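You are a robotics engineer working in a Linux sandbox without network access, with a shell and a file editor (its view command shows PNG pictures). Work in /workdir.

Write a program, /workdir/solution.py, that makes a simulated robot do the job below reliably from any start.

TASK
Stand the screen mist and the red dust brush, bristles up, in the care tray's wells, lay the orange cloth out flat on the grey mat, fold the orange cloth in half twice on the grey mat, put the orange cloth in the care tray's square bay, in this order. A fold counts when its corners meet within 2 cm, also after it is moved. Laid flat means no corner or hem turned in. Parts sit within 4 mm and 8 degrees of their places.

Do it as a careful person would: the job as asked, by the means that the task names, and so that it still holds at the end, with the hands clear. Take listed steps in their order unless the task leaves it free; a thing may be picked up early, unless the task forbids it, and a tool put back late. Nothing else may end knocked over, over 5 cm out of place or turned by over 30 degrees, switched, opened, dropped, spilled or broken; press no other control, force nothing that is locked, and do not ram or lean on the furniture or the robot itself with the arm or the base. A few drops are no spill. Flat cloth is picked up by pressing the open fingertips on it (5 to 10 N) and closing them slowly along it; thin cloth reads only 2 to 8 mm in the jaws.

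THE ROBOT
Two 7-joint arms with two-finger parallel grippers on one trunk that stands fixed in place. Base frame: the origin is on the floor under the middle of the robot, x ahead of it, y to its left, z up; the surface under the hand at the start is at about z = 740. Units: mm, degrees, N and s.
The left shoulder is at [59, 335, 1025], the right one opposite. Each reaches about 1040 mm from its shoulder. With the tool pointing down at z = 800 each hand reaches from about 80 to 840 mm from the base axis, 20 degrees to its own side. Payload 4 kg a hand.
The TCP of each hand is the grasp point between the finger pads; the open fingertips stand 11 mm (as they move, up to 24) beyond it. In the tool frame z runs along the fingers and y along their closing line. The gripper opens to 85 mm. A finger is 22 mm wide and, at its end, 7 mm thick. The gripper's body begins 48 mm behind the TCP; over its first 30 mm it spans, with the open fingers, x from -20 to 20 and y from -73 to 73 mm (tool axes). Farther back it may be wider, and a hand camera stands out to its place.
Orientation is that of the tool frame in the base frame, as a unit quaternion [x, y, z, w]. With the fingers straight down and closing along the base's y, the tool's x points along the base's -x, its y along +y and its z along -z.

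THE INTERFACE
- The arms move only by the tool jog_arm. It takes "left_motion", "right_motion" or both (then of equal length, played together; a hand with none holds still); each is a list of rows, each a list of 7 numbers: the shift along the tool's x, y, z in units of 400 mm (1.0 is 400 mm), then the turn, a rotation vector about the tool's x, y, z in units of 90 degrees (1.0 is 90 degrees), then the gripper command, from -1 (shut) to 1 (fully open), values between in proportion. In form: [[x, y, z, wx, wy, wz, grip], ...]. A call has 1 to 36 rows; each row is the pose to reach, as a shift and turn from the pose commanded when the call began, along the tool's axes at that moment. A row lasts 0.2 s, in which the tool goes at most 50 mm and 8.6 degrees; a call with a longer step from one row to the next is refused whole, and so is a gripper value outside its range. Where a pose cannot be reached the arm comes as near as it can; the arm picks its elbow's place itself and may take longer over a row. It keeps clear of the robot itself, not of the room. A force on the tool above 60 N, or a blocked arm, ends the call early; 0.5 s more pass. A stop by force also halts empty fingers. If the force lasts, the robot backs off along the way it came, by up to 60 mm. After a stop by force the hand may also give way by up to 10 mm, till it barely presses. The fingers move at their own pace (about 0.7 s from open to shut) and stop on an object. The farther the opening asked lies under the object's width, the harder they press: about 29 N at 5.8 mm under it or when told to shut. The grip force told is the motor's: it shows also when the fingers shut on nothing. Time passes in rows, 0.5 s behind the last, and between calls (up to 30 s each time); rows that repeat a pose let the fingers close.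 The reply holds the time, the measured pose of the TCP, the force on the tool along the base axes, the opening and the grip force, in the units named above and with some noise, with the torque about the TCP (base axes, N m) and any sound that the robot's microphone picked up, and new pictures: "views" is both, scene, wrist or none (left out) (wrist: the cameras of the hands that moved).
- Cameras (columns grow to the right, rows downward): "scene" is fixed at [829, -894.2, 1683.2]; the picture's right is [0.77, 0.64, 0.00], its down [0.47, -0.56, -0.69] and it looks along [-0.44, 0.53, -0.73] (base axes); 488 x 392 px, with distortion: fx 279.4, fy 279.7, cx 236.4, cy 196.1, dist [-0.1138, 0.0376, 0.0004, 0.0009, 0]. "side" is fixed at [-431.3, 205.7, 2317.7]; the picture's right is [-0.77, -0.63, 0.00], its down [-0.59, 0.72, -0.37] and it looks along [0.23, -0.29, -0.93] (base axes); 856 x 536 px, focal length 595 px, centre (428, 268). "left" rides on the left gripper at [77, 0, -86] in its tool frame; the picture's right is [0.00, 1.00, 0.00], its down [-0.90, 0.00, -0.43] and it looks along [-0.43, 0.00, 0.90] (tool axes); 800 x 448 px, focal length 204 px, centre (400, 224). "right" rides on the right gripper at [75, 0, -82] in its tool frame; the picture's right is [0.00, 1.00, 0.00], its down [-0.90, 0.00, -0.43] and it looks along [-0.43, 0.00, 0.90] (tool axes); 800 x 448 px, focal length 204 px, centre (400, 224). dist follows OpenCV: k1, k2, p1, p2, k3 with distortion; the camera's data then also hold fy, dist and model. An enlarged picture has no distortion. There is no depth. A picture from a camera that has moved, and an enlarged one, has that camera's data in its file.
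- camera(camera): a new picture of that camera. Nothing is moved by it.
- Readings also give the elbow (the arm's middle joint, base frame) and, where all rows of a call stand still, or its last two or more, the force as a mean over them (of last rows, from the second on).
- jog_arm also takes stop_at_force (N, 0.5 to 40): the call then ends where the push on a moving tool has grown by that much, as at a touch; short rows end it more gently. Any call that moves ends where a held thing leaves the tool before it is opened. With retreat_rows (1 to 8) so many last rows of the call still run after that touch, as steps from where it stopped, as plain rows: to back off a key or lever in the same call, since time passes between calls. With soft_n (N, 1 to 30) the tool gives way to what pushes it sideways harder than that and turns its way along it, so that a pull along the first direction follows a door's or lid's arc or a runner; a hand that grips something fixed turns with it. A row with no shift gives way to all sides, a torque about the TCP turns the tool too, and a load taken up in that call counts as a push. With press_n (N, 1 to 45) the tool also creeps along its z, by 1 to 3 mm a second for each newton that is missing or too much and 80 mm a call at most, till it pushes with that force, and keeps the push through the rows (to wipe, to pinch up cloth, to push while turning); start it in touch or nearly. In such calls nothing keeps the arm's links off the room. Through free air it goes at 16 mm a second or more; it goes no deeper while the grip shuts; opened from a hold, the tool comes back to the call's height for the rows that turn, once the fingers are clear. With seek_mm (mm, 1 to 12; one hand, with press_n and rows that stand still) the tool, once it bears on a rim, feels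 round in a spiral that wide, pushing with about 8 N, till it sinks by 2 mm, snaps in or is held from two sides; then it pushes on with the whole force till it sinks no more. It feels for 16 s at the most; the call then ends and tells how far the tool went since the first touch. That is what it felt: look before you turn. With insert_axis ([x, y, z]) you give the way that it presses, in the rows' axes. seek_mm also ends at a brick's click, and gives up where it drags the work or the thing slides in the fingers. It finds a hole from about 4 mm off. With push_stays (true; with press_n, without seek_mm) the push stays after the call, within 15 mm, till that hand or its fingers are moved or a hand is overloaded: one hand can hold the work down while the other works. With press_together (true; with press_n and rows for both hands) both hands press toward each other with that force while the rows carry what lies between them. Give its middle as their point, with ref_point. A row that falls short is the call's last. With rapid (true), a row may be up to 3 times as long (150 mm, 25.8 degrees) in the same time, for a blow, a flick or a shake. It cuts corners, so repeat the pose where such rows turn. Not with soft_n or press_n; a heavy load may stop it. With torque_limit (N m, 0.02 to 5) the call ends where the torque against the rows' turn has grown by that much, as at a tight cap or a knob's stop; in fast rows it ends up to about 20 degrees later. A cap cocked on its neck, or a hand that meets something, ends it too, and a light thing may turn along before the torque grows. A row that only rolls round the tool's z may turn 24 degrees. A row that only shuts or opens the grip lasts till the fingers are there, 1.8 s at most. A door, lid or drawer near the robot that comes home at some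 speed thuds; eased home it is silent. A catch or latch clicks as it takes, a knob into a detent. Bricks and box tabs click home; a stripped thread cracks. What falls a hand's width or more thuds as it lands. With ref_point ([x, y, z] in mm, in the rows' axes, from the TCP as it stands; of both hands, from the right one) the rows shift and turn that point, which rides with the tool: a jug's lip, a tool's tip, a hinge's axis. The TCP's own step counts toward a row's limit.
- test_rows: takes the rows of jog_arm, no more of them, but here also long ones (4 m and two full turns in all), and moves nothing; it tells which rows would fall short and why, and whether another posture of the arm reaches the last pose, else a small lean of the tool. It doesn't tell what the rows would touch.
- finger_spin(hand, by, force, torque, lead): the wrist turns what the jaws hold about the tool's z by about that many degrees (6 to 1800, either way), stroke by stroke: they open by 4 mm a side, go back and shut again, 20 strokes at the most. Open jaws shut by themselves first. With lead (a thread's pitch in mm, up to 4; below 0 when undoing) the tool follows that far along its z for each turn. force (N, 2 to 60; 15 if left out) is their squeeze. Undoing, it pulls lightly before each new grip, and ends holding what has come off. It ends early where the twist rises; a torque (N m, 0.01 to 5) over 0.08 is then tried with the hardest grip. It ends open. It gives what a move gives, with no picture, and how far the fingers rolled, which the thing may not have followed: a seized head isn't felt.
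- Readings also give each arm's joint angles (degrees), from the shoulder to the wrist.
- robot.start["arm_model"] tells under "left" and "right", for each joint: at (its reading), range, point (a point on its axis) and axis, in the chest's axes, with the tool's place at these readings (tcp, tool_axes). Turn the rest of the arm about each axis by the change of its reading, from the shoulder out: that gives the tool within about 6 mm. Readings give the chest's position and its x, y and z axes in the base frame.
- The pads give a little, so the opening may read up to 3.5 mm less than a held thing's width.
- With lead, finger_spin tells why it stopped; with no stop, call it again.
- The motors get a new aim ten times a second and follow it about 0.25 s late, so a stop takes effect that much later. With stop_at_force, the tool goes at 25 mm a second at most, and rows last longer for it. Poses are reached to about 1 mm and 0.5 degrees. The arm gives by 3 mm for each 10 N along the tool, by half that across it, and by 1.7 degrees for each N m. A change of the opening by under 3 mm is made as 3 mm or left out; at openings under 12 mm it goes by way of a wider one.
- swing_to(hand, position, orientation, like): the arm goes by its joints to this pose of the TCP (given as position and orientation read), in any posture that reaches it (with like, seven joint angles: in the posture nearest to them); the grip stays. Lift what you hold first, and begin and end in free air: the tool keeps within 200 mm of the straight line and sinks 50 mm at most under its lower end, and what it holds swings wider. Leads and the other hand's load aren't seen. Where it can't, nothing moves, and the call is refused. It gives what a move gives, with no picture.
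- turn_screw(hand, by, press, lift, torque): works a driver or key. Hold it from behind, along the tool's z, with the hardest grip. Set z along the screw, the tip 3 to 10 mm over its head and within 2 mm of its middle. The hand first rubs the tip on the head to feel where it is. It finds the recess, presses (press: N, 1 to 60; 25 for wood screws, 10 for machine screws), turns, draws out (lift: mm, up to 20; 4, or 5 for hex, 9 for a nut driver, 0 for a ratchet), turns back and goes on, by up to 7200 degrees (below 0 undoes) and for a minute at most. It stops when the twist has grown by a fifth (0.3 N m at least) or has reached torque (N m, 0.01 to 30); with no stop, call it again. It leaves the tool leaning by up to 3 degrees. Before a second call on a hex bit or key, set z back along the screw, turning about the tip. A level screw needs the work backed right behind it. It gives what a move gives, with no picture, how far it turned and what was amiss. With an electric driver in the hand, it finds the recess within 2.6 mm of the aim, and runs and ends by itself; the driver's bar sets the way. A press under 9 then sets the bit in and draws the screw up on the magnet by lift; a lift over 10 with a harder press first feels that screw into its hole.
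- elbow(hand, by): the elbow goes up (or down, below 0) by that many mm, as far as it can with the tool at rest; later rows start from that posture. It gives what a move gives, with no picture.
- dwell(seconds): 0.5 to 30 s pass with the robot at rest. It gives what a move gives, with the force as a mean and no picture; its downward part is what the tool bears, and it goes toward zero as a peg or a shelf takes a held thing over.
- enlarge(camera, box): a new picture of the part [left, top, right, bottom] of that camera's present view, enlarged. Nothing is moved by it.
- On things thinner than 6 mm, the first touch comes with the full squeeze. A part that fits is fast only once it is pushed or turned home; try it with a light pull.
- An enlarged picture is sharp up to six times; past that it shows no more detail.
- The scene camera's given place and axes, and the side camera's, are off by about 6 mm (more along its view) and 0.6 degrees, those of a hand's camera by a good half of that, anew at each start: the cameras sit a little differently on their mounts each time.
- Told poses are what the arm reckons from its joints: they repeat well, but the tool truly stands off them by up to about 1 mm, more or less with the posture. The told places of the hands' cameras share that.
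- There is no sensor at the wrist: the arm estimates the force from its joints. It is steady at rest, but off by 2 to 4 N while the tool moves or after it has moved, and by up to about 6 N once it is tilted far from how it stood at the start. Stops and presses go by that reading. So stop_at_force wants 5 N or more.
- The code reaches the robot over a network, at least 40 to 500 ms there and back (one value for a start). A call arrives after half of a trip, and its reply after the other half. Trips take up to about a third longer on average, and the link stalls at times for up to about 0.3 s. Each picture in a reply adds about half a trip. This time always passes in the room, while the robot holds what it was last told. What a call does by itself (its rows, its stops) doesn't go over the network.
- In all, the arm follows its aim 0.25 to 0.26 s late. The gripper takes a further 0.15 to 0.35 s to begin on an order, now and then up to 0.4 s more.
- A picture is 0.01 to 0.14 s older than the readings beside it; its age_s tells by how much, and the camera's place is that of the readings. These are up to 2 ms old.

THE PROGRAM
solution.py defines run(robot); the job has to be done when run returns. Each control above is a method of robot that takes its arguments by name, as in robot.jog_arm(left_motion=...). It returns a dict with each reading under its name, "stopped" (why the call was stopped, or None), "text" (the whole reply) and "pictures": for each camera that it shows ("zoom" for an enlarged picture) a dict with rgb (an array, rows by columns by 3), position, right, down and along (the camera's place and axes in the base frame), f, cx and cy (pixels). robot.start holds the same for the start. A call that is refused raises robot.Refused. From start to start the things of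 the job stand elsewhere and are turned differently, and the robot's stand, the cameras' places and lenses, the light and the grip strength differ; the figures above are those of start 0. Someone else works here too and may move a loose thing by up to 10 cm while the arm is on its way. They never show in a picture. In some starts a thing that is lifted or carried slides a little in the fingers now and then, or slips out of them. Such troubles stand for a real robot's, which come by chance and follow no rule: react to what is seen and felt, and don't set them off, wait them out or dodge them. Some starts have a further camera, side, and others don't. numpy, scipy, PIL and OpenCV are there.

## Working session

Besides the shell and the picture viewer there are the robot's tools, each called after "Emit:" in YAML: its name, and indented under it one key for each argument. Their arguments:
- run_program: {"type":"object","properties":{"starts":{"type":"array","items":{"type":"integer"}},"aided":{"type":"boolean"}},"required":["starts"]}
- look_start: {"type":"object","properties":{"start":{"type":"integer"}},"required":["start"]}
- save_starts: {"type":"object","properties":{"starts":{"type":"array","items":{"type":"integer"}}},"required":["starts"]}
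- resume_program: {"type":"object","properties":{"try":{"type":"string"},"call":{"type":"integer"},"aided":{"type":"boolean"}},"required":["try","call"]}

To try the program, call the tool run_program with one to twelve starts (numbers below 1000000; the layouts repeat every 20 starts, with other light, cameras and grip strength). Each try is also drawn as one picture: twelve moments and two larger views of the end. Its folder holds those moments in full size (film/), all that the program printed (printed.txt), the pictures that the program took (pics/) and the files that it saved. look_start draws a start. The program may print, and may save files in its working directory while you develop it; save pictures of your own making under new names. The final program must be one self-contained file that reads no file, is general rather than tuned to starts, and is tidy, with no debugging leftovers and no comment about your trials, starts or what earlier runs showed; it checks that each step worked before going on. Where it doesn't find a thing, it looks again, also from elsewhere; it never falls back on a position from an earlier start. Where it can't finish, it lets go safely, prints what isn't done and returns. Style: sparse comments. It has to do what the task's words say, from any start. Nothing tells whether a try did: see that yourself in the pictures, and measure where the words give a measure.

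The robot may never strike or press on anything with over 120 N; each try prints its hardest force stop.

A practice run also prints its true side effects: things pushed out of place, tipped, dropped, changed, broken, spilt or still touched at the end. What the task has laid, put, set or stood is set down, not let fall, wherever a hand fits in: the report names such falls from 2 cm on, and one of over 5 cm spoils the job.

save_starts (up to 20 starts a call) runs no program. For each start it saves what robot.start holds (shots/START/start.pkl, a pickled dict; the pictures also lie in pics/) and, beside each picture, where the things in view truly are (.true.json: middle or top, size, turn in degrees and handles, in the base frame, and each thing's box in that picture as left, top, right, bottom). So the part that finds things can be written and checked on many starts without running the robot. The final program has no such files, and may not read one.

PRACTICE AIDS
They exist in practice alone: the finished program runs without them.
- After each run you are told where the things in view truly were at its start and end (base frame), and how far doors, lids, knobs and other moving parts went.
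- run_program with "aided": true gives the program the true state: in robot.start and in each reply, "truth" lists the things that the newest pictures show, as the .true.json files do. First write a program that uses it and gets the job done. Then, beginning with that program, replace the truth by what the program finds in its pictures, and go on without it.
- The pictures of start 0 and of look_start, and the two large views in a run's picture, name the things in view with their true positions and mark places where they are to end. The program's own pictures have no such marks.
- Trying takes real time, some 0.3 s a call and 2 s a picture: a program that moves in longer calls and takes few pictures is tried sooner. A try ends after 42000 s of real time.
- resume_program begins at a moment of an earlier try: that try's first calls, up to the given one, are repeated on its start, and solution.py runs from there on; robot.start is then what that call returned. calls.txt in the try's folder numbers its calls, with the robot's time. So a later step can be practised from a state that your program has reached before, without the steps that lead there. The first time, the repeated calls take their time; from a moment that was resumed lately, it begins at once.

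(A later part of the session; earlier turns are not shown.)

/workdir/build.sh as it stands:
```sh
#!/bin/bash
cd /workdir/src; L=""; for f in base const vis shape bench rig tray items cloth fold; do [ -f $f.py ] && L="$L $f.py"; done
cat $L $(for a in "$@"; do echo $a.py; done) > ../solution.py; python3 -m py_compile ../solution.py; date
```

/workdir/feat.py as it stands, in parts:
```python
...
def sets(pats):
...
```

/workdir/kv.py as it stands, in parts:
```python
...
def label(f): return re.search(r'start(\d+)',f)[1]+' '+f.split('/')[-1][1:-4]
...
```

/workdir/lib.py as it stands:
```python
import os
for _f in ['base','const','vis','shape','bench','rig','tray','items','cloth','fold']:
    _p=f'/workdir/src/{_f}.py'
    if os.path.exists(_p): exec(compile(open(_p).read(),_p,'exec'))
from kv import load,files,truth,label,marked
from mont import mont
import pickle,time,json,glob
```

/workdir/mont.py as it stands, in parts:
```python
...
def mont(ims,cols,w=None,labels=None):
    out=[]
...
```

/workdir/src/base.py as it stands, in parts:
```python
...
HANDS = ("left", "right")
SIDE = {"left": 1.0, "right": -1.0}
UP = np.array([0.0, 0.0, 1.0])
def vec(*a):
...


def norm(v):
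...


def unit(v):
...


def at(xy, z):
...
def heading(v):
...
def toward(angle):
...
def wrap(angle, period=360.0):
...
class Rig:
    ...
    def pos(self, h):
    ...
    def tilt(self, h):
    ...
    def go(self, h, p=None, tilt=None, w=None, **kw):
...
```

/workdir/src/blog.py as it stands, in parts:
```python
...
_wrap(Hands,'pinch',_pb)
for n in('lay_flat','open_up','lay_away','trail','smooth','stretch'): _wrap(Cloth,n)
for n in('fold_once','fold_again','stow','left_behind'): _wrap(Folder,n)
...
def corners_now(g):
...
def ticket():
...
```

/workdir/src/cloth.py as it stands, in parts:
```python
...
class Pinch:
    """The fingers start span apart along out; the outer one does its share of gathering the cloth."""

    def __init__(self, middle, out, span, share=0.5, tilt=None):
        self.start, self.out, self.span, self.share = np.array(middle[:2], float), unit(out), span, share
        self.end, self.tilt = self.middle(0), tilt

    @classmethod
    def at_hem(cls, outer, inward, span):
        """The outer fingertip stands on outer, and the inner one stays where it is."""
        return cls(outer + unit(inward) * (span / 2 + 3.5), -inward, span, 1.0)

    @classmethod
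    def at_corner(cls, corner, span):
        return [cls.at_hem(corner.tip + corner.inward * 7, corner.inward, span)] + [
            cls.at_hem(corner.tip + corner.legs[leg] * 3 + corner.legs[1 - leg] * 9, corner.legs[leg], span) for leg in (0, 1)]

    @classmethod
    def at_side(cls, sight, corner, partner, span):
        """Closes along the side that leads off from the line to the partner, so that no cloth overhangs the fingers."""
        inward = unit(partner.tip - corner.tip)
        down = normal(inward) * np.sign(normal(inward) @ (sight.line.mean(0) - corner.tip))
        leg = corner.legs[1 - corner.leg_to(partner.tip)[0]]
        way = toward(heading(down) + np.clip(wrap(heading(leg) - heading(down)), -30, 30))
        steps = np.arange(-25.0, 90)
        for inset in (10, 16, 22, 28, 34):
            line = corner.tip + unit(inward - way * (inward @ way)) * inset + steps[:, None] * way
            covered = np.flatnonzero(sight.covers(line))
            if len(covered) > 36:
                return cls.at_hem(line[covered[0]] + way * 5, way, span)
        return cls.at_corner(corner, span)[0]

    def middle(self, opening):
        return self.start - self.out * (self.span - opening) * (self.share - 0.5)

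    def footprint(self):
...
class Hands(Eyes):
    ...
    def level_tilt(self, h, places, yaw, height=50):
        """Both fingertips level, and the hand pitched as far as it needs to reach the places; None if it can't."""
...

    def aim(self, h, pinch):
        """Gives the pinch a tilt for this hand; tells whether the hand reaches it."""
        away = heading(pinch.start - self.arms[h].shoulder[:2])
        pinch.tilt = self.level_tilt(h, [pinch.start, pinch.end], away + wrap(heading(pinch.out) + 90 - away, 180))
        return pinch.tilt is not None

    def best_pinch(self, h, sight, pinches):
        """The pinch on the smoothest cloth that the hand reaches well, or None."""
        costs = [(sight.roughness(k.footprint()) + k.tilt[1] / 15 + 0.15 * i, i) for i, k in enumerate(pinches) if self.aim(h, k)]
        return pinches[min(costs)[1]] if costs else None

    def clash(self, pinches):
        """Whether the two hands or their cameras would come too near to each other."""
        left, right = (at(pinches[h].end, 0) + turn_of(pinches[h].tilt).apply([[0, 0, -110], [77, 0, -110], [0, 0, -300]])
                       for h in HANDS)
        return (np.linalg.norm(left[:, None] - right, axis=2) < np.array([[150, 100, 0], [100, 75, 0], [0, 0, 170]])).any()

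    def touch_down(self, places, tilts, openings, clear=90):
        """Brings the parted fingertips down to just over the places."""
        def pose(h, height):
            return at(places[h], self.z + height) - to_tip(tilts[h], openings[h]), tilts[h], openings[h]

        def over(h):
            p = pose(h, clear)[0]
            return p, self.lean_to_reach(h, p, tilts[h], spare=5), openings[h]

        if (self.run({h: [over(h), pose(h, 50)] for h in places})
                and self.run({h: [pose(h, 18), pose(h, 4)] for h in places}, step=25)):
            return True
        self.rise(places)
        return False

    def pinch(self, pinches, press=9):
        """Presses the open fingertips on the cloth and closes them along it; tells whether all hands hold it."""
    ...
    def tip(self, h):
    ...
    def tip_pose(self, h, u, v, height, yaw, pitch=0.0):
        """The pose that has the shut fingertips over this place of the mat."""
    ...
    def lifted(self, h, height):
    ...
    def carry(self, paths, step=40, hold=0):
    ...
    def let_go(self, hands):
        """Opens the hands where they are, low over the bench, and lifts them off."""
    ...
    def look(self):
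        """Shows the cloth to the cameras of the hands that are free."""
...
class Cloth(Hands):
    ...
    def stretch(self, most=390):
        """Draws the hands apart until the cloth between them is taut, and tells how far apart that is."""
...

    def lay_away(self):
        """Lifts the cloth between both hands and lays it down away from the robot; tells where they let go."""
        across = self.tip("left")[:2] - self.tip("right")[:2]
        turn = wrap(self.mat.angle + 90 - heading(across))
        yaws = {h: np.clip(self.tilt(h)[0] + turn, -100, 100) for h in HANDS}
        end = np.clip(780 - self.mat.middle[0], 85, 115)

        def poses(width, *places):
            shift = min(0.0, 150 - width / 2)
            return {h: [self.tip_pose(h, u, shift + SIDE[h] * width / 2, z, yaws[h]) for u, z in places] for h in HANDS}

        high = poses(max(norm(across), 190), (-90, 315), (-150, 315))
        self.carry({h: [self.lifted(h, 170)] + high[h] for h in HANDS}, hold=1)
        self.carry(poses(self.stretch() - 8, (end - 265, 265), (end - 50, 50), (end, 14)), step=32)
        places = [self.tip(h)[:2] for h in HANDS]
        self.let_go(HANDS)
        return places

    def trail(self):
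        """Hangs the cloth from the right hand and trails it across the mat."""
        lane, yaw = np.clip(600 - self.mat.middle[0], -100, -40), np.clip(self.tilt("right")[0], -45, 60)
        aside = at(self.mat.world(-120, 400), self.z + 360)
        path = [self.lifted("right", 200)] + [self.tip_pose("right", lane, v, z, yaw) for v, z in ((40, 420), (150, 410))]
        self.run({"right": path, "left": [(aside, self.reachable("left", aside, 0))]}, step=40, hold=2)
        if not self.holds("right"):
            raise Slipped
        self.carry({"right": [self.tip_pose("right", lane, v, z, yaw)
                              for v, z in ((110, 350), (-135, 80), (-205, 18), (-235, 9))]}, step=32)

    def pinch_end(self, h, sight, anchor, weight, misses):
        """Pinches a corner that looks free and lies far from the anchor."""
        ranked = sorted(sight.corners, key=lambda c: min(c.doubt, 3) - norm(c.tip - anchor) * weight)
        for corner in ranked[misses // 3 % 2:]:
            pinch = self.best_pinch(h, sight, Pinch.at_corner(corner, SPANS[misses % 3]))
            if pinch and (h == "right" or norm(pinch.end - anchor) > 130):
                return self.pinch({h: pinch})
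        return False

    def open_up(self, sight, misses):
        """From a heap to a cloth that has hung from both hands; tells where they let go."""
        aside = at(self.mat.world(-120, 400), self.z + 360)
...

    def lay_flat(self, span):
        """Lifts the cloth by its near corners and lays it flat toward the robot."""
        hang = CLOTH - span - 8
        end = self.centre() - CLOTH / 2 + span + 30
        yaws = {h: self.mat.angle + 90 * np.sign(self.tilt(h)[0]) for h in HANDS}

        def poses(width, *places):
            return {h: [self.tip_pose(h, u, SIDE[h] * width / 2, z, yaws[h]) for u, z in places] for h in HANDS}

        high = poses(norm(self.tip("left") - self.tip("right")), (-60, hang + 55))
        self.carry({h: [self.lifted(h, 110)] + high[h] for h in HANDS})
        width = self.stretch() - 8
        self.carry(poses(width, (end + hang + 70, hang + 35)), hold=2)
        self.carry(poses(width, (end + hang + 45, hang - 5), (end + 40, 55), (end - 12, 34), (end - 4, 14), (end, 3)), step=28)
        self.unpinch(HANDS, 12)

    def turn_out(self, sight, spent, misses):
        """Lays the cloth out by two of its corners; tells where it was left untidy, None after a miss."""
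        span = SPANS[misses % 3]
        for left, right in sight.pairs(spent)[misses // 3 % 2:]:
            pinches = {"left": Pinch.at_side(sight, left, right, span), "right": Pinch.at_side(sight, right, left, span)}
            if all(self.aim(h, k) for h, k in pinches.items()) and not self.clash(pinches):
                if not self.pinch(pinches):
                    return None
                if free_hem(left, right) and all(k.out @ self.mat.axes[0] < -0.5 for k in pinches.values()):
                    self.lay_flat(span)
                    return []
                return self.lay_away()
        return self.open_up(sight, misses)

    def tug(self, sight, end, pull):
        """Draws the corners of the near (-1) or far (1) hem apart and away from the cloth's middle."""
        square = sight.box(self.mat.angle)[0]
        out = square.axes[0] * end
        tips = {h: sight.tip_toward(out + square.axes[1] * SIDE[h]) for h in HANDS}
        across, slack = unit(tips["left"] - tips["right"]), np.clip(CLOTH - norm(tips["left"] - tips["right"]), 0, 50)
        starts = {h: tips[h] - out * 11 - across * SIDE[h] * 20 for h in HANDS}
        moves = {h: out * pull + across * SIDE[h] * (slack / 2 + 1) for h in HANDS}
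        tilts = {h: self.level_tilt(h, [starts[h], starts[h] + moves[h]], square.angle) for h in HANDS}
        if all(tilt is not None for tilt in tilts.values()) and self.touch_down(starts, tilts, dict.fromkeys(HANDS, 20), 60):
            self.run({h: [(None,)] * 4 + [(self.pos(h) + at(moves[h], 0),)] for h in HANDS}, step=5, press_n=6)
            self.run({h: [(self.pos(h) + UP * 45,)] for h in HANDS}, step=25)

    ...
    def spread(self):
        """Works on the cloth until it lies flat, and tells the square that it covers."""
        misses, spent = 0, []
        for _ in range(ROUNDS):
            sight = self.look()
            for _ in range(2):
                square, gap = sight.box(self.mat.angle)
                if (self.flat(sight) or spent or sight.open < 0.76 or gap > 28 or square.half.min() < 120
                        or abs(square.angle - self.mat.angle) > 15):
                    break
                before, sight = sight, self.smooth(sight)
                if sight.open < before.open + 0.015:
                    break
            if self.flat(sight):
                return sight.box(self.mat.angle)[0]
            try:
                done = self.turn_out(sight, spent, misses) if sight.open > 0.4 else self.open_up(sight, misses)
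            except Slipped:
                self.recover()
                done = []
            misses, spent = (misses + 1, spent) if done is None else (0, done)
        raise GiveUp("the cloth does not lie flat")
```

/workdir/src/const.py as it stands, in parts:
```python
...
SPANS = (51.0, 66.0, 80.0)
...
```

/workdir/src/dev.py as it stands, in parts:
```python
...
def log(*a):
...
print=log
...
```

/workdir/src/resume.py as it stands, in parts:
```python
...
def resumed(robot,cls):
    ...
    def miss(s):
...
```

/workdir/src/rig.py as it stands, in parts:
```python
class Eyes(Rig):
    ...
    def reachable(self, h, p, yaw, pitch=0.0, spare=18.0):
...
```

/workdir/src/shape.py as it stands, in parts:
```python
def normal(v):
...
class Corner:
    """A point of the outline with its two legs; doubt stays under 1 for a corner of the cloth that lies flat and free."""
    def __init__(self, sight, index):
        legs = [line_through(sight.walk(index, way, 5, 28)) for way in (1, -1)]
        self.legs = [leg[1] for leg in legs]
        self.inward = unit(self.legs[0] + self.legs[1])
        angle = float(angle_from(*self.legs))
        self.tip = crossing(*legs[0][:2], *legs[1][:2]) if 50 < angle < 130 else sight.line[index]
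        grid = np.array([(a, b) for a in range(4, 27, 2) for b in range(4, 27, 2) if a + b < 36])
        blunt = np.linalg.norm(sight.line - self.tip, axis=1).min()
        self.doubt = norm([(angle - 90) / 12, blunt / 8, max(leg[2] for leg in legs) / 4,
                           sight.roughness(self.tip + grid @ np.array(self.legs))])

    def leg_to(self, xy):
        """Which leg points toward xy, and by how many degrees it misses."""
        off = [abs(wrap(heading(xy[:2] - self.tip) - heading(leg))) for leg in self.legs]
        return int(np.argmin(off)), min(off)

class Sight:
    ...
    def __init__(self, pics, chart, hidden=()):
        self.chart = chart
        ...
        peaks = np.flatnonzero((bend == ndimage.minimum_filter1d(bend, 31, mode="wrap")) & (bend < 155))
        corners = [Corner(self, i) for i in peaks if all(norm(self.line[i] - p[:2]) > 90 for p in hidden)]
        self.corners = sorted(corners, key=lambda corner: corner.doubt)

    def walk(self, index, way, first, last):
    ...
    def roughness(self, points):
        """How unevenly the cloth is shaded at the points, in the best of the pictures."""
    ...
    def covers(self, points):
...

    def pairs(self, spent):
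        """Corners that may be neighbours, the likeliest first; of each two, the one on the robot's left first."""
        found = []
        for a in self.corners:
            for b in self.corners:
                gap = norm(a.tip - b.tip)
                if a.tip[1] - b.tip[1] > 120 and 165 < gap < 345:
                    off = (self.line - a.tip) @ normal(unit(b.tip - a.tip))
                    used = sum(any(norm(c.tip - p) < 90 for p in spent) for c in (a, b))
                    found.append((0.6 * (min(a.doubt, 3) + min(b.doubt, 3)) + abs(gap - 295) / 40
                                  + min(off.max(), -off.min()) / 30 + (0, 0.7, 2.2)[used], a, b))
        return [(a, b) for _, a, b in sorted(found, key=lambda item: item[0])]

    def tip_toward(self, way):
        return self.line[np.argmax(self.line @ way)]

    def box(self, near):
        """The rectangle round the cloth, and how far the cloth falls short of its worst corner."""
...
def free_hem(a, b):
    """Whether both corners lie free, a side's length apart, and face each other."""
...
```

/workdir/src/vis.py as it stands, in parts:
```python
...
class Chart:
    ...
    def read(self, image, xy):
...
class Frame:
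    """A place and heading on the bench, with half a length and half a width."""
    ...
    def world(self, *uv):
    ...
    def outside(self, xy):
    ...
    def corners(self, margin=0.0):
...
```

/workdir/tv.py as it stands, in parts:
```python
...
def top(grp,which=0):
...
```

View /workdir/tmp/a.png

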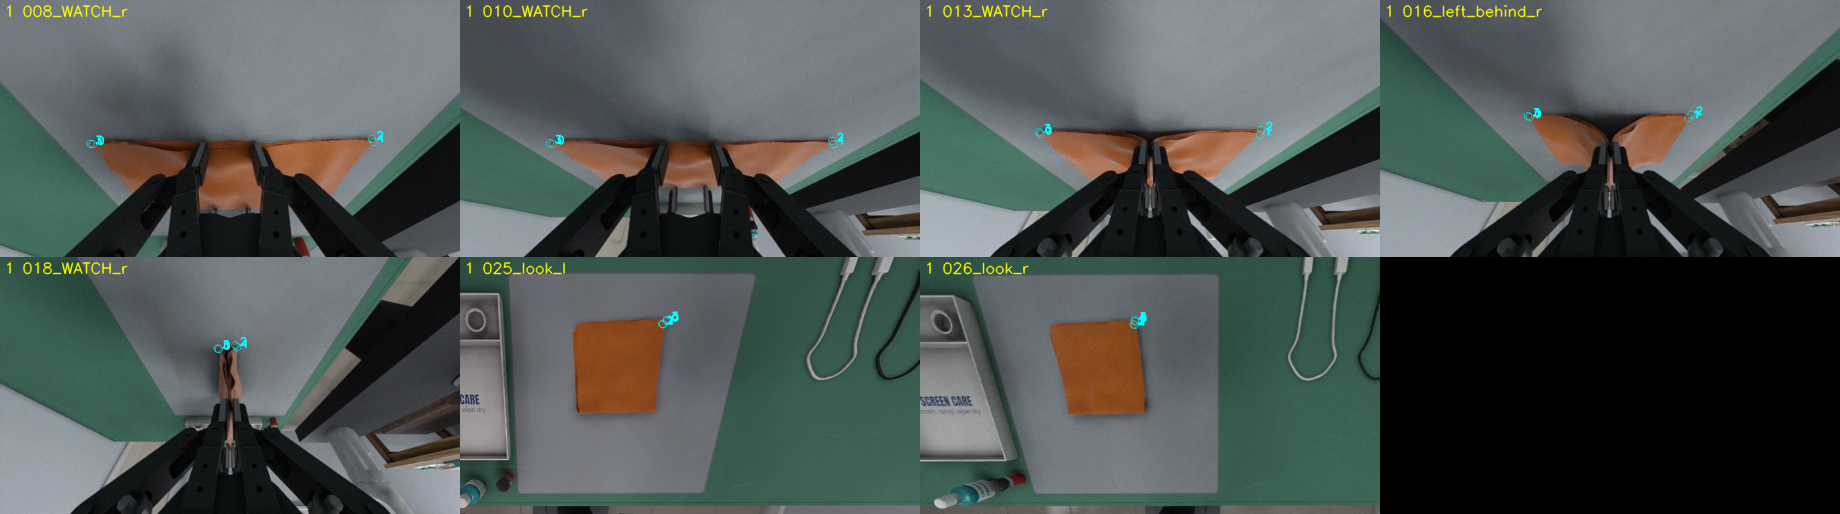

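View /workdir/tmp/b.png

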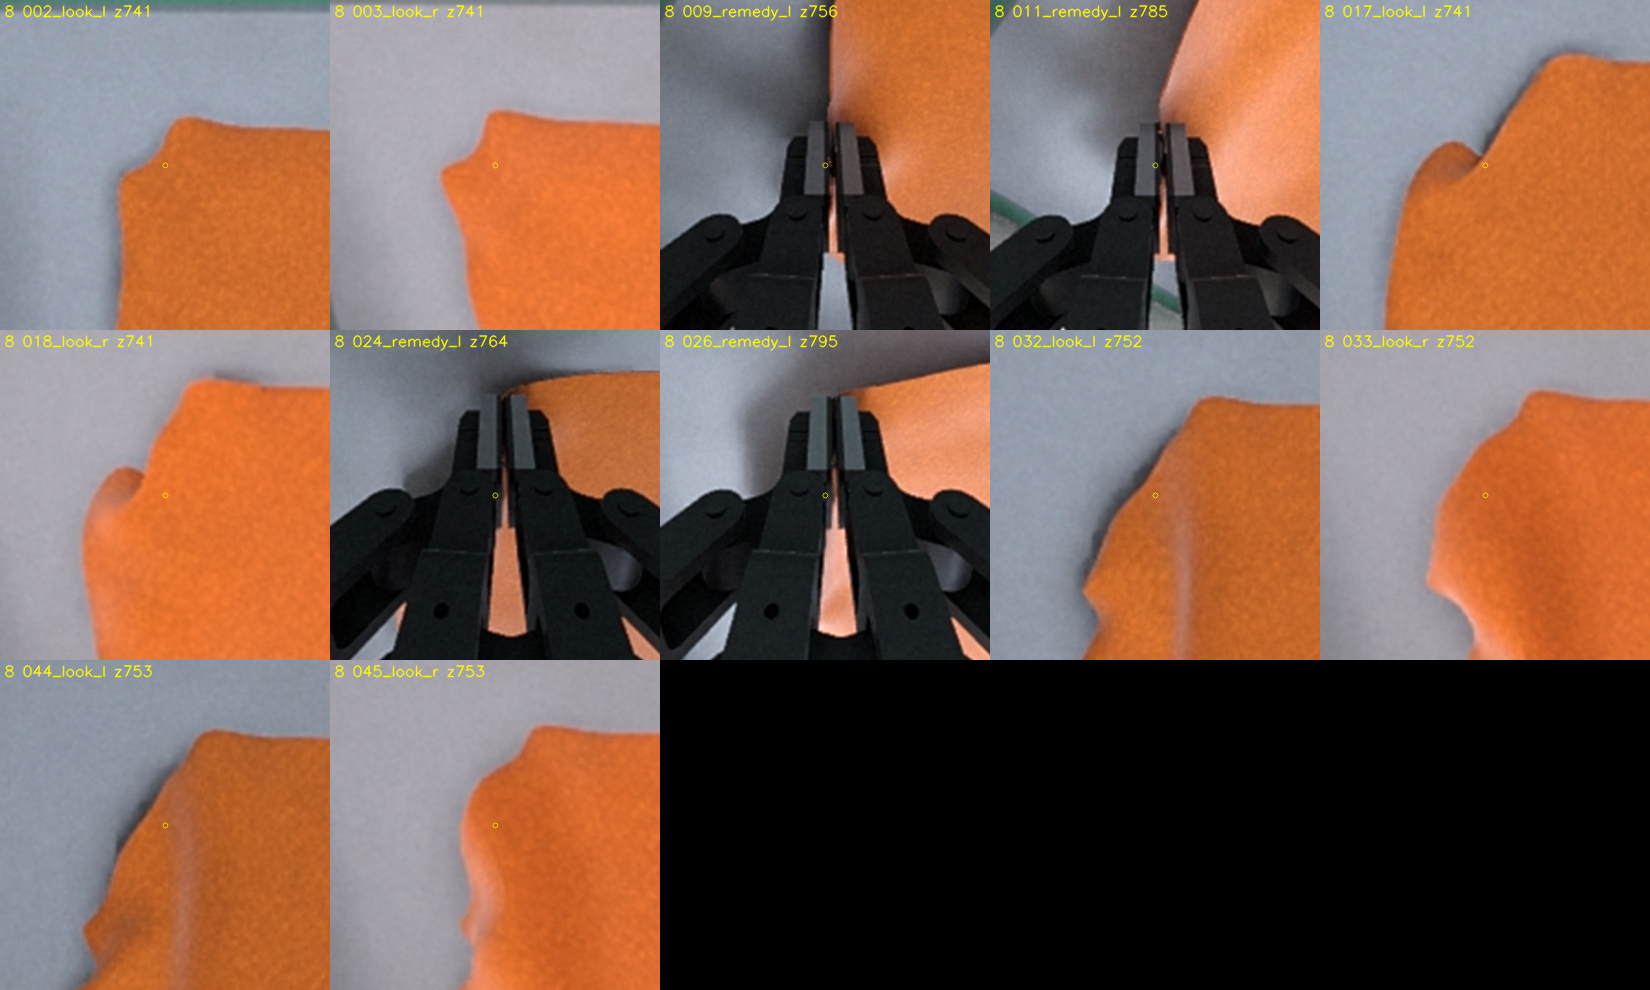

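```bash
cd /workdir && cat feat.py | cut -c1-200; grep -h 'let_go<lay_away' runs/043_start0/log.txt | head -2 | cut -c1-200; sed -n '/#10[0-9] /p;/#11[0-2] /p;/PINCH/p' runs/043_start14/log.txt | tail -16 | cut -c1-300
```

```text
from lib import *
def sets(pats):
    out=[]
    for pat in pats:
        fs=files(pat); i=0
        while i<len(fs):
            grp=[fs[i]]
            if i+1<len(fs) and fs[i].rsplit('/',1)[0]==fs[i+1].rsplit('/',1)[0] and int(fs[i+1].split('/')[-1][1:4])==int(fs[i].split('/')[-1][1:4])+1: grp.append(fs[i+1])
            i+=len(grp); out.append(grp)
    return out
def sight(grp):
    ds=[load(f) for f in grp]; d=ds[0]; pics=[remounted(x,x['fix']) for x in ds]; m=Frame(*d['mat'])
    ch=Chart(m.world(0,-100),vec(330,480),d['z']+1)
    hid=[np.array(d['now'][h+'_position']) for h in HANDS if d['now'][h+'_position'][2]<860]
    s=Sight(pics,ch,hid); s.d=d; s.bgr=ch.draw(pics[0],d['bgr']); s.mat=m; s.pics=pics
    t=truth(d); s.C=np.array(t['own_corners']) if t else None
    return s
def patch(s,c):
    bis=c.inward; q=c.tip+bis*25-s.chart.origin
    M=np.array([[normal(bis)[1],bis[1],0],[normal(bis)[0],bis[0],0]])/1.3; M[:,2]=q[::-1]-M[:,:2]@[60,60]
    return cv2.warpAffine(s.bgr,M,(120,120),flags=cv2.WARP_INVERSE_MAP|cv2.INTER_CUBIC)
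#49 100.9s/707 jog_ let_go<lay_away | l [780,82,777] [-67,7,8] w50.3 F[0,1,0] | r [787,-181,777] [13,6,0] w50.3 F[-1,0,0] C[[601,-61,747],[776,-201,743],[769,-126,764],[798,92,741]] 0.46
#62 130.9s/997 jog_ let_go<lay_away | l [778,90,777] [-75,5,9] w50.3 F[-1,2,1] | r [783,-186,778] [57,4,-5] w50.3 F[-1,0,-2] C[[662,-87,741],[808,-166,740],[655,-57,741],[774,102,741]] 0.37
   PINCH right start [841, -166] out 45 span 51.0 share 1.0 tilt [-45, 32, 0]
#100 223.1s/1744 jog_ open_up<turn_out | l [598,404,1100] [0,0,0] w85.2 F[-1,-1,0] C[[823,160,741],[655,-33,757],[835,-190,741],[658,16,758]] 0.44
   PINCH right start [818, 157] out 101 span 51.0 share 1.0 tilt [12, 38, 0]
#101 225.9s/1753 jog_ touch_down<pinch | r [812,156,806] [12,38,0] w51.2 F[0,1,-2] C[[823,160,741],[655,-33,757],[835,-190,741],[658,16,758]] 0.44
#102 227.2s/1763 jog_ touch_down<pinch | r [816,158,774] [12,38,0] w51.2 F[1,0,0] C[[822,159,741],[655,-33,757],[835,-190,741],[658,16,758]] 0.45
#103 228.9s/1781 jog_ pinch<pinch_end | r [827,161,762] [12,38,0] w51.6 F[-3,-2,3] T-0.09 r0.0 C[[822,159,741],[655,-33,757],[835,-190,741],[658,16,758]] 0.44
#104 231.9s/1804 jog_ pinch<pinch_end | r [835,139,765] [12,39,0] w0.0 F[-4,1,8] T-0.26 r0.1 C[[822,159,741],[655,-33,757],[835,-190,741],[658,16,758]] 0.44
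#105 233.2s/1809 jog_ pinch<pinch_end | r [835,135,775] [12,38,0] w0.0 F[1,0,0] C[[822,159,741],[655,-33,757],[835,-190,741],[658,16,758]] 0.44
#106 234.0s/1811 jog_ unpinch<pinch | r [835,135,769] [12,38,0] w0.0 F[2,0,0] C[[822,159,741],[655,-33,757],[835,-190,741],[658,16,758]] 0.44
#107 235.4s/1816 jog_ unpinch<pinch | r [840,138,765] [12,38,0] w0.0 F[-2,0,4] T-0.21 r-0.1 C[[822,159,741],[655,-33,757],[835,-190,741],[658,16,758]] 0.44
#108 237.8s/1828 jog_ unpinch<pinch | r [838,151,764] [12,39,0] w38.0 F[2,1,3] T-0.33 r-0.1 C[[822,159,741],[655,-33,757],[835,-190,741],[658,16,758]] 0.44 !! right hand out of reach,approached as far as the arm can: row 6 (row 6: joint 4 at its end (1 is at the shoulder); short by 2.0 mm and 0.0 de
#109 239.7s/1838 jog_ unpinch<pinch | r [836,152,791] [12,39,0] w56.0 F[1,0,-1] C[[822,159,741],[655,-33,757],[835,-190,741],[658,16,758]] 0.44
#110 243.2s/1848 jog_ look<_lk | l [627,143,1060] [0,8,0] w85.2 F[0,-1,0] | r [630,-186,1062] [0,8,0] w84.8 F[0,1,0] C[[822,159,741],[655,-33,757],[835,-190,741],[658,16,758]] 0.44
#111 Nones/1850 enla look<_lk C[[822,159,741],[655,-33,757],[835,-190,741],[658,16,758]] 0.44
#112 Nones/1852 enla look<_lk C[[822,159,741],[655,-33,757],[835,-190,741],[658,16,758]] 0.44
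   PINCH right start [819, 152] out 96 span 66.0 share 1.0 tilt [7, 40, 0]
```

```bash
cd /workdir && cat lib.py && python3 - <<'EOF'
s=open('src/shape.py').read()
a=s.index("    def pairs("); b=s.index("    def tip_toward")
s=s[:a]+'''    def pairs(self, spent):
        """Corners that may be neighbours, with a cost for each two; the one on the robot's left comes first."""
        found = []
        for a in self.corners:
            for b in self.corners:
                gap = norm(a.tip - b.tip)
                if a.tip[1] - b.tip[1] > 90 and 170 < gap < 335:
                    off = (self.line - a.tip) @ normal(unit(b.tip - a.tip))
                    used = sum(any(norm(c.tip - p) < 90 for p in spent) for c in (a, b))
                    found.append((0.5 * (min(a.doubt, 3) + min(b.doubt, 3)) + abs(gap - 290) / 45
                                  + min(off.max(), -off.min()) / 25 + (0, 0.7, 4)[used], a, b))
        return found

'''+s[b:]
open('src/shape.py','w').write(s)
EOF
cat > tmp/v5.py <<'EOF'
# offline pair choice: v5.py run cols width lo hi starts...
import sys,re; sys.path.insert(0,'/workdir')
from tv import *
run=sys.argv[1]; cols=int(sys.argv[2]); W=int(sys.argv[3]); lo,hi=float(sys.argv[4]),float(sys.argv[5])
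ims=[];lab=[]
for k in sys.argv[6:]:
    d=f'/workdir/runs/{run}_start{k}'; S={}; spent=[]
    for l in open(d+'/log.txt'):
        m=re.match(r'#(\d+)',l)
        if 'let_go<lay_away' in l and ' rise' not in l: spent=[vec(int(a),int(b)) for a,b in re.findall(r'\| [lr] \[(-?\d+),(-?\d+),',l)]
        if 'lay_flat' in l or 'trail' in l or 'recover' in l: spent=[]
        if m: S[int(m[1])]=spent
    for g in sets([f'{run}_start{k}/k*look*']):
        if len(g)<2: continue
        n=int(g[-1].split('/')[-1][1:4])
        im,s=top(g); im=im.copy(); ch=s.chart; H,Wd=ch.shape
        if not lo<=s.open<=hi: continue
        def px(p): q=np.array(p[:2])-ch.origin; return (int(Wd-1-q[1]-170),int(H-1-q[0]-70))
        P=sorted(s.pairs(S[n]),key=lambda t:t[0])
        if P:
            c,a,b=P[0]
            for kk in (Pinch.at_side(s,a,b,51),Pinch.at_side(s,b,a,51)):
                for sg in(1,-1):
                    q=kk.start+sg*kk.out*(kk.span/2+3.5); cv2.line(im,px(q+normal(kk.out)*11),px(q-normal(kk.out)*11),(255,255,255) if sg>0 else (255,0,255),5)
        ims.append(im[20:,:-60]); lab.append(label(g[0]).split('_')[0]+' %d'%(100*s.open)+(' c%.1f'%P[0][0] if P else ''))
cv2.imwrite('/workdir/tmp/a.png',mont(ims,cols,W,lab)); print(len(ims))
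EOF
python3 tmp/v5.py 043 7 270 0.255 0.66 0 1 3 4 5 8 10 11 12 14 16 19
```

```text
import os
for _f in ['base','const','vis','shape','bench','rig','tray','items','cloth','fold']:
    _p=f'/workdir/src/{_f}.py'
    if os.path.exists(_p): exec(compile(open(_p).read(),_p,'exec'))
from kv import load,files,truth,label,marked
from mont import mont
import pickle,time,json,glob
39
```

View /workdir/tmp/a.png

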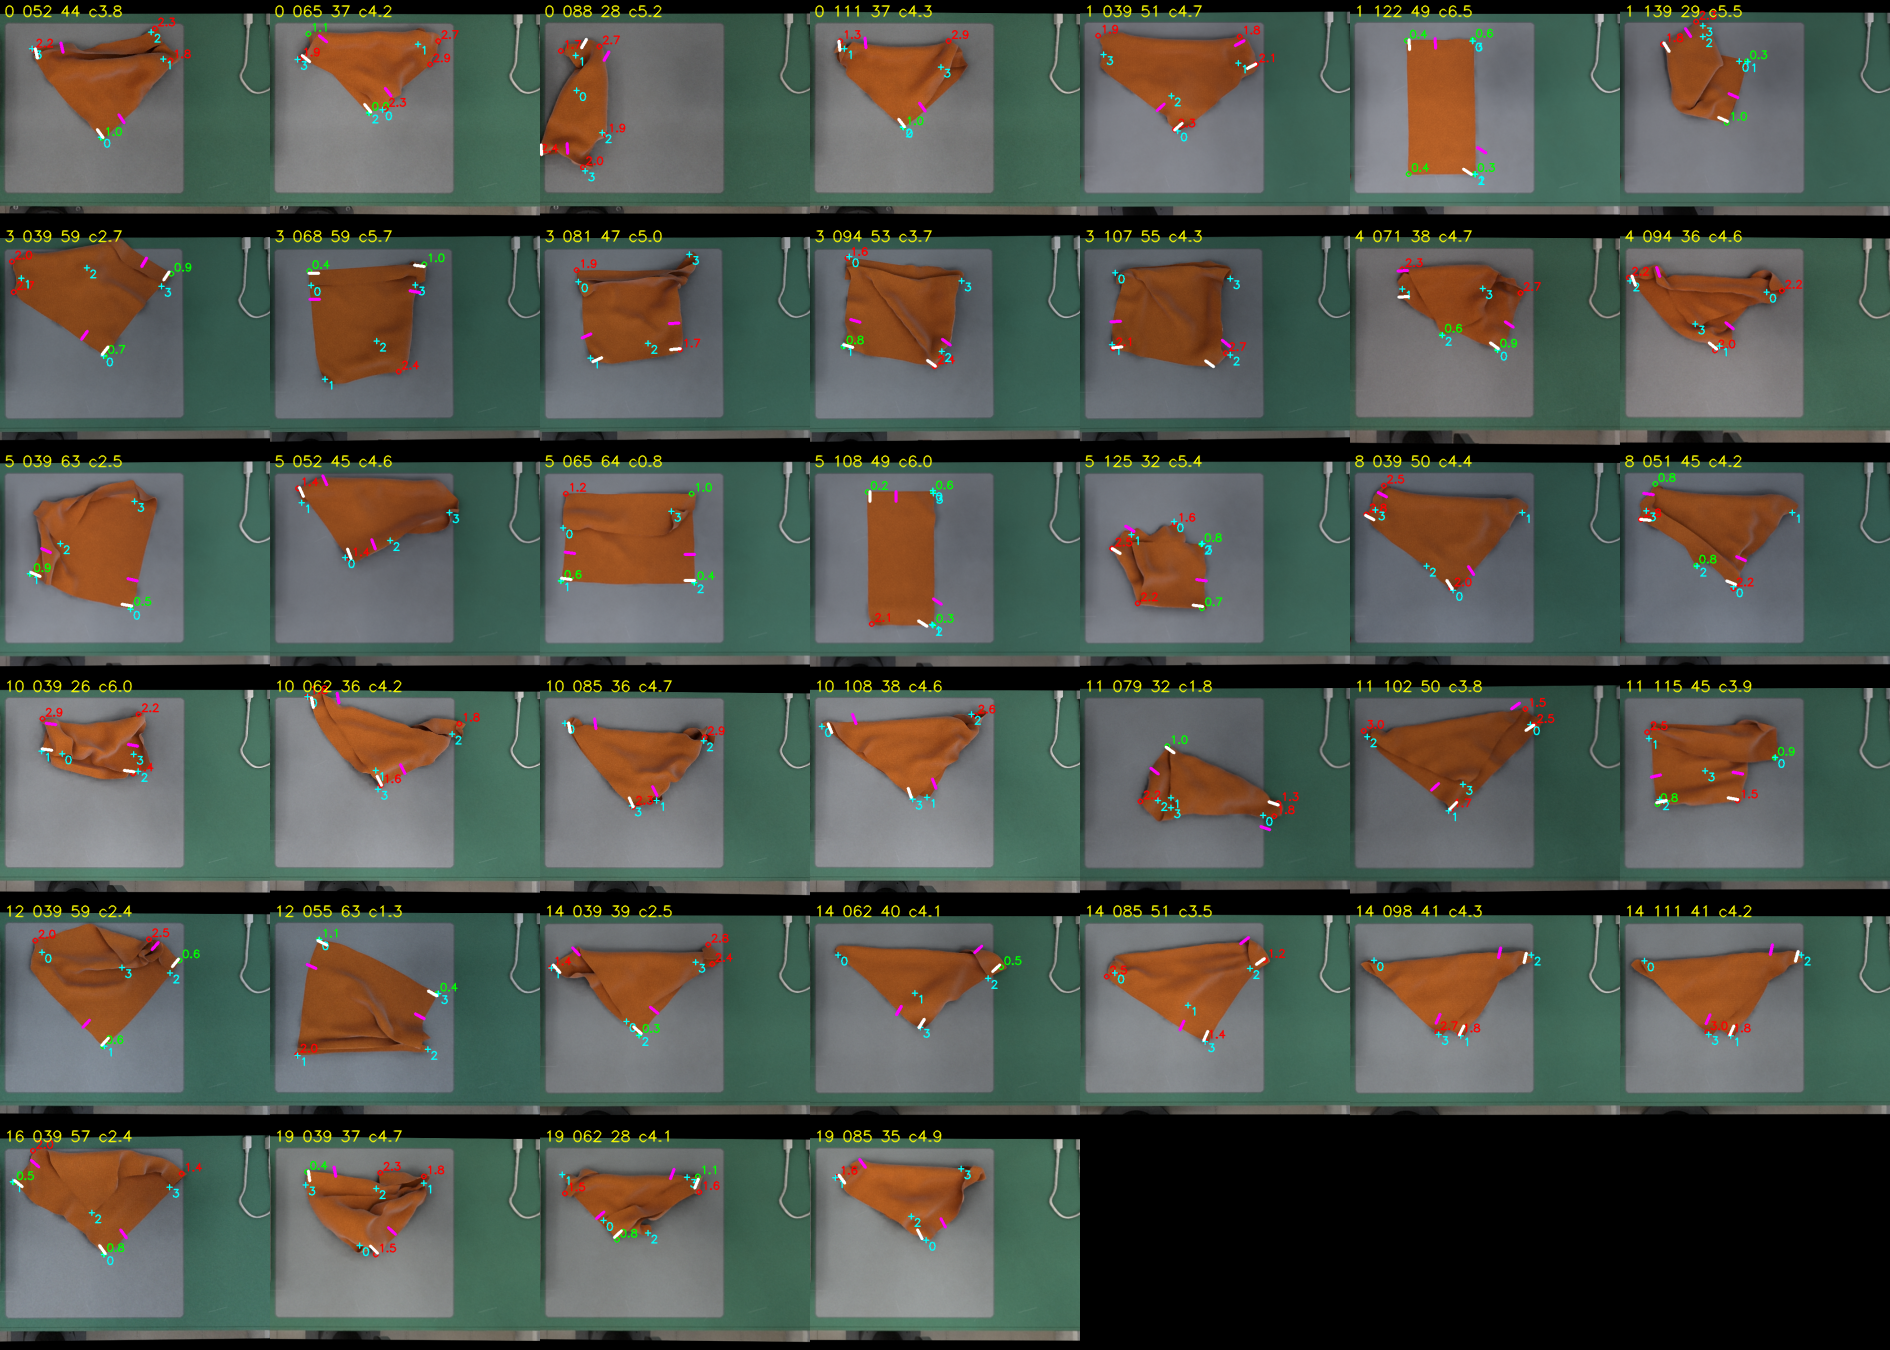

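```bash
cd /workdir && cp src/cloth.py tmp/cloth_v2.py && python3 - <<'EOF'
s=open('src/shape.py').read()
a=s.index("    def pairs("); b=s.index("    def tip_toward")
s=s[:a]+'''    def side_cost(self, p, q):
        """How unlike a side of the cloth the line from p to q is."""
        off = (self.line - p) @ normal(unit(q - p))
        return abs(norm(q - p) - 290) / 45 + min(off.max(), -off.min()) / 25 if 170 < norm(q - p) < 335 else np.inf

    def pairs(self, spent):
        """Corners that may be neighbours, with a cost for each two; the one on the robot's left comes first."""
        found = [(self.side_cost(a.tip, b.tip) + (a.cost + b.cost) / 2 + (0, 0.7, 4)[a.near(spent) + b.near(spent)], a, b)
                 for a in self.corners for b in self.corners if a.tip[1] - b.tip[1] > 90]
        return sorted((item for item in found if item[0] < 9), key=lambda item: item[0])

'''+s[b:]
s=s.replace('''                           sight.roughness(self.tip + grid @ np.array(self.legs))])
''','''                           sight.roughness(self.tip + grid @ np.array(self.legs))])
        self.cost = min(self.doubt, 3)

    def near(self, places):
        return int(any(norm(self.tip - p[:2]) < 90 for p in places))
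''')
s=s.replace('''        corners = [Corner(self, i) for i in peaks if all(norm(self.line[i] - p[:2]) > 90 for p in hidden)]
        self.corners = sorted(corners, key=lambda corner: corner.doubt)
''','''        self.corners = [corner for corner in (Corner(self, i) for i in peaks) if not corner.near(hidden)]
''')
open('src/shape.py','w').write(s)

s=open('src/cloth.py').read()
a=s.index("    @classmethod\n    def at_side"); b=s.index("    def middle(self")
s=s[:a]+'''    @classmethod
    def at_side(cls, sight, corner, other, span):
        """Best closed along the side that leads off from the line to the other hand: then no cloth overhangs the fingers."""
        inward = unit(other - corner.tip)
        down = normal(inward) * np.sign(normal(inward) @ (sight.line.mean(0) - corner.tip))
        leg = corner.legs[1 - corner.leg_to(other)[0]]
        way = toward(heading(down) + np.clip(wrap(heading(leg) - heading(down)), -45, 45))
        steps = np.arange(-25.0, 120)
        for inset in (10, 16, 22, 28):
            line = corner.tip + unit(inward - way * (inward @ way)) * inset + steps[:, None] * way
            covered = np.flatnonzero(sight.covers(line))
            if len(covered) > span + 12:
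                return [cls.at_hem(line[covered[0]] + way * 5, way, span)] + cls.at_corner(corner, span)[:1]
        return cls.at_corner(corner, span)

'''+s[b:]
a=s.index("    def aim("); b=s.index("    def clash(")
s=s[:a]+'''    def aim(self, h, pinch):
        """Gives the pinch a tilt for this hand; tells whether the hand reaches it and stays clear of the tray."""
        away = heading(pinch.start - self.arms[h].shoulder[:2])
        pinch.tilt = self.level_tilt(h, [pinch.start, pinch.end], away + wrap(heading(pinch.out) + 90 - away, 180))
        jaws = pinch.start + np.array([[-1], [1]]) * pinch.out * (pinch.span / 2 + 18)
        return pinch.tilt is not None and self.tray.outside(jaws).min() > 16

    def best_pinch(self, h, sight, pinches):
        """The cost and the pinch on the smoothest cloth that the hand reaches well; earlier ones are preferred."""
        costs = [(min(sight.roughness(k.footprint()), 4) / 2 + k.tilt[1] / 20 + 0.8 * (i > 0), k)
                 for i, k in enumerate(pinches) if self.aim(h, k)]
        return min(costs, key=lambda item: item[0], default=(np.inf, None))

'''+s[b:]
a=s.index("    def lay_away("); b=s.index("    def lay_flat(")
s=s[:a]+'''    def lay_away(self):
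        """Lifts the cloth between both hands and lays it down away from the robot; tells where they then hold it."""
        across = self.tip("left")[:2] - self.tip("right")[:2]
        turn = wrap(self.mat.angle + 90 - heading(across))
        yaws = {h: np.clip(self.tilt(h)[0] + turn, -100, 100) for h in HANDS}

        def poses(width, *places):
            shift = min(0.0, 150 - width / 2)
            return {h: [self.tip_pose(h, u, shift + SIDE[h] * width / 2, z, yaws[h]) for u, z in places] for h in HANDS}

        high = poses(max(norm(across), 190), (-90, 315), (-150, 315))
        self.carry({h: [self.lifted(h, 170)] + high[h] for h in HANDS}, hold=1)
        width = self.stretch() - 8
        hang = 265 if width < 300 else 215
        end = np.clip(750 - self.mat.middle[0], hang - 180, 115)
        self.carry(poses(width, (end - hang, hang), (end - 50, 50), (end, 14)), step=32)
        return [self.tip(h)[:2] for h in HANDS]

    def pinch_best(self, h, sight, options, misses):
        """Options are costs with the pinches that could serve; after some misses the second best gets its turn."""
        ranked = [(cost + more, pinch) for cost, pinches in options for more, pinch in [self.best_pinch(h, sight, pinches)]]
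        ranked = [pinch for cost, pinch in sorted(ranked, key=lambda item: item[0])
                  if cost < np.inf and not self.clash({**self.grips_now(), h: pinch})]
        return bool(ranked) and self.pinch({h: ranked[min(misses // 2 % 2, len(ranked) - 1)]})

    def turn_over(self):
        """Lays the held cloth down. If it lies doubled, the right hand changes to a free corner and it is laid down again."""
        spent = self.lay_away()
        self.let_go(["right"])
        for misses in range(2):
            sight = self.look()
            if any(cost < 3.5 and not (a.near(spent) or b.near(spent)) for cost, a, b in sight.pairs(spent)):
                break
            options = [(sight.side_cost(c.tip, spent[0]) + c.cost / 2, Pinch.at_side(sight, c, spent[0], SPANS[misses]))
                       for c in sight.corners if not c.near(spent)]
            if self.pinch_best("right", sight, options, misses):
                spent = self.lay_away()
                break
        self.let_go(list(self.grips))
        return spent

    def trail(self):
        """Hangs the cloth from the right hand and trails it across the mat."""
        lane, yaw = np.clip(600 - self.mat.middle[0], -100, -40), np.clip(self.tilt("right")[0], -45, 60)
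        path = [self.lifted("right", 200)] + [self.tip_pose("right", lane, v, z, yaw) for v, z in ((0, 420), (110, 410))]
        self.carry({"right": path}, hold=2)
        self.carry({"right": [self.tip_pose("right", lane, v, z, yaw)
                              for v, z in ((70, 350), (-175, 80), (-245, 18), (-270, 9))]}, step=32)

    def open_up(self, sight, misses):
        """From a heap to a cloth that has hung from both hands; tells where they let go, None after a miss."""
        def ends(sight, anchor, scale, misses):
            return [(c.cost - norm(c.tip - anchor) / scale, Pinch.at_corner(c, SPANS[misses % 3])) for c in sight.corners]

        aside = at(self.mat.world(-120, 400), self.z + 360)
        self.go("left", aside, self.reachable("left", aside, 0))
        if not self.pinch_best("right", sight, ends(sight, sight.line.mean(0), 60, misses), misses):
            return None
        self.trail()
        for misses in range(4):
            sight = self.look()
            if self.pinch_best("left", sight, ends(sight, self.tip("right")[:2], 35, misses), misses):
                return self.turn_over()
        self.let_go(["right"])
        return []

'''+s[b:]
a=s.index("    def turn_out("); b=s.index("    def tug(")
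s=s[:a]+'''    def turn_out(self, sight, spent, misses):
        """Lays the cloth out by two of its corners; tells where it was left untidy, None after a miss."""
        span, ranked = SPANS[misses % 3], []
        for cost, left, right in sight.pairs(spent)[:5]:
            best = {h: self.best_pinch(h, sight, Pinch.at_side(sight, c, other.tip, span))
                    for h, c, other in (("left", left, right), ("right", right, left))}
            cost += sum(more for more, _ in best.values()) / 2
            if cost < np.inf and not self.clash({h: k for h, (_, k) in best.items()}):
                ranked.append((cost, free_hem(left, right), {h: k for h, (_, k) in best.items()}))
        if not ranked:
            return self.open_up(sight, misses)
        _, free, pinches = sorted(ranked, key=lambda item: item[0])[min(misses // 2 % 2, len(ranked) - 1)]
        if not self.pinch(pinches):
            return None
        if free and all(k.out @ self.mat.axes[0] < -0.5 for k in pinches.values()):
            self.lay_flat(span)
            return []
        return self.turn_over()

'''+s[b:]
s=s.replace('''        """Whether the two hands or their cameras would come too near to each other."""
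''','''        """Whether the two hands or their cameras would come too near to each other."""
        if len(pinches) < 2:
            return False
''')
s=s.replace('''    def touch_down(self''','''    def grips_now(self):
        return {h: Pinch(self.tip(h), k.out, k.span, tilt=self.tilt(h)) for h, k in self.grips.items()}

    def touch_down(self''')
s=s.replace("sight.open < 0.76 or gap > 28 or","sight.open < 0.76 or gap > 60 or").replace("if sight.open > 0.4 else","if sight.open > 0.3 else")
open('src/cloth.py','w').write(s)
s=open('src/blog.py').read()
s=s.replace("'lay_flat','open_up'","'lay_flat','turn_over','open_up'")
open('src/blog.py','w').write(s)
EOF
cat > src/exp18.py <<'EOF'

def state(g,tag):
    s=g.look(); sq,gap=s.box(g.mat.angle); C=corners_now(g)
    log('DEFECT',tag,round(gap,1),[int(np.linalg.norm(C[:,:2]-c,axis=1).min()) for c in sq.corners()]); return s,sq
def by_pair(g,s,sq,end):
    cs={h:min(s.corners,key=lambda c:norm(c.tip-sq.world(sq.half*(end,SIDE[h])))) for h in HANDS}
    P={h:Pinch.at_side(s,cs[h],cs[o].tip,51)[0] for h,o in(HANDS,HANDS[::-1])}
    for h in HANDS: g.aim(h,P[h])
    return g.pinch(P)
def run(robot):
    g=resumed(robot,Folder); m=g.mat; g.tray=Frame(m.world(20,310),m.angle,(131,100)); n=ticket(); log('TICKET',n)
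    s,sq=state(g,'start')
    if n==0:
        c=sq.world(sq.half); inward=unit(sq.middle-c)
        for d in (24,38):
            p=c+inward*d; t=g.level_tilt('left',[p],heading(-inward)+0)
            g.touch_down({'left':p},{'left':t},{'left':0},60)
            g.run({'left':[(None,)]*4+[(g.pos('left')+at(inward,0)*25,)]},step=4,press_n=6)
            g.run({'left':[(g.pos('left')+UP*45,)]},step=25)
            s,sq=state(g,'drag%d'%d)
    if n==1:
        if by_pair(g,s,sq,-1): g.lay_flat(51); state(g,'flat')
    if n==2:
        if by_pair(g,s,sq,1):
            g.lay_away(); g.let_go(HANDS); s,sq=state(g,'away')
            if by_pair(g,s,sq,-1): g.lay_flat(51); state(g,'flat')
EOF
./build.sh dev resume blog exp18 guard; echo 0 > tmp/counter
```

```text
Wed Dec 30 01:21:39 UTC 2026
```

Emit:
resume_program:
  try: "043_start8"
  call: 139
  aided: true

```text
start 8: the program ran to its end; ended at 281 s after 17 calls; force stops 0; side effects: none; picture: runs/046_start8/film.png
truly, at the start (base frame, mm): screen mist middle [463.0, 374.0, 785.0], turned 45.0 degrees; red dust brush middle [436.0, 273.0, 768.0], turned -87.0 degrees; orange cloth middle [511.0, -223.0, 764.0], its own corners [[523.0, -224.0, 741.0], [524.0, -322.0, 741.0], [491.0, -205.0, 803.0], [552.0, -113.0, 745.0]], 24% lying open; grey mat top [618.0, 55.0, 740.0], turned -90.0 degrees; care tray's square bay top [607.0, 365.0, 744.0], turned -90.0 degrees; care tray middle [638.0, 365.0, 755.0], turned -90.0 degrees
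truly, at the end (base frame, mm): screen mist middle [463.0, 374.0, 785.0], turned 45.0 degrees; red dust brush middle [436.0, 273.0, 768.0], turned -87.0 degrees; orange cloth middle [617.0, 51.0, 742.0], its own corners [[756.0, -101.0, 742.0], [463.0, -91.0, 741.0], [479.0, 205.0, 741.0], [738.0, 163.0, 741.0]], 97% lying open; grey mat top [618.0, 55.0, 740.0], turned -90.0 degrees; care tray's square bay top [607.0, 365.0, 744.0], turned -90.0 degrees; care tray middle [638.0, 365.0, 755.0], turned -90.0 degrees; white charging lead middle [717.0, -310.0, 742.0]
```

```bash
cd /workdir; grep -h -E 'DEFECT|CRASH|Error|TICKET' runs/046*/log.txt; tail -1 runs/046*/log.txt | cut -c1-200; head -3 runs/046*/log.txt | tail -1 | cut -c1-60;  sed -n 4p runs/046*/log.txt | cut -c1-60
```

```text
TICKET 0
DEFECT start 16.9 [2, 7, 25, 6]
DEFECT drag24 28.3 [2, 5, 27, 5]
DEFECT drag38 51.3 [3, 7, 48, 5]
DEFECT drag38 51.3 [3, 7, 48, 5]
TICKET 0
#1 259.0s/4 jog_ look<_lk | l [527,194,1060] [0,8,0] w84.8 F
```

Emit:
resume_program:
  try: "045_start8"
  call: 157
  aided: true

```text
start 8: the program ran to its end; ended at 315 s after 19 calls; force stops 0; side effects: none; picture: runs/047_start8/film.png
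truly, at the start (base frame, mm): screen mist middle [463.0, 374.0, 785.0], turned 45.0 degrees; red dust brush middle [436.0, 273.0, 768.0], turned -87.0 degrees; orange cloth middle [511.0, -223.0, 764.0], its own corners [[523.0, -224.0, 741.0], [524.0, -322.0, 741.0], [491.0, -205.0, 803.0], [552.0, -113.0, 745.0]], 24% lying open; grey mat top [618.0, 55.0, 740.0], turned -90.0 degrees; care tray's square bay top [607.0, 365.0, 744.0], turned -90.0 degrees; care tray middle [638.0, 365.0, 755.0], turned -90.0 degrees
truly, at the end (base frame, mm): screen mist middle [463.0, 374.0, 785.0], turned 45.0 degrees; red dust brush middle [436.0, 273.0, 768.0], turned -87.0 degrees; orange cloth middle [631.0, 54.0, 742.0], its own corners [[776.0, -90.0, 744.0], [480.0, -91.0, 741.0], [499.0, 199.0, 741.0], [754.0, 181.0, 741.0]], 96% lying open; grey mat top [618.0, 55.0, 740.0], turned -90.0 degrees; care tray's square bay top [607.0, 365.0, 744.0], turned -90.0 degrees; care tray middle [638.0, 365.0, 755.0], turned -90.0 degrees; white charging lead middle [717.0, -310.0, 742.0]
```

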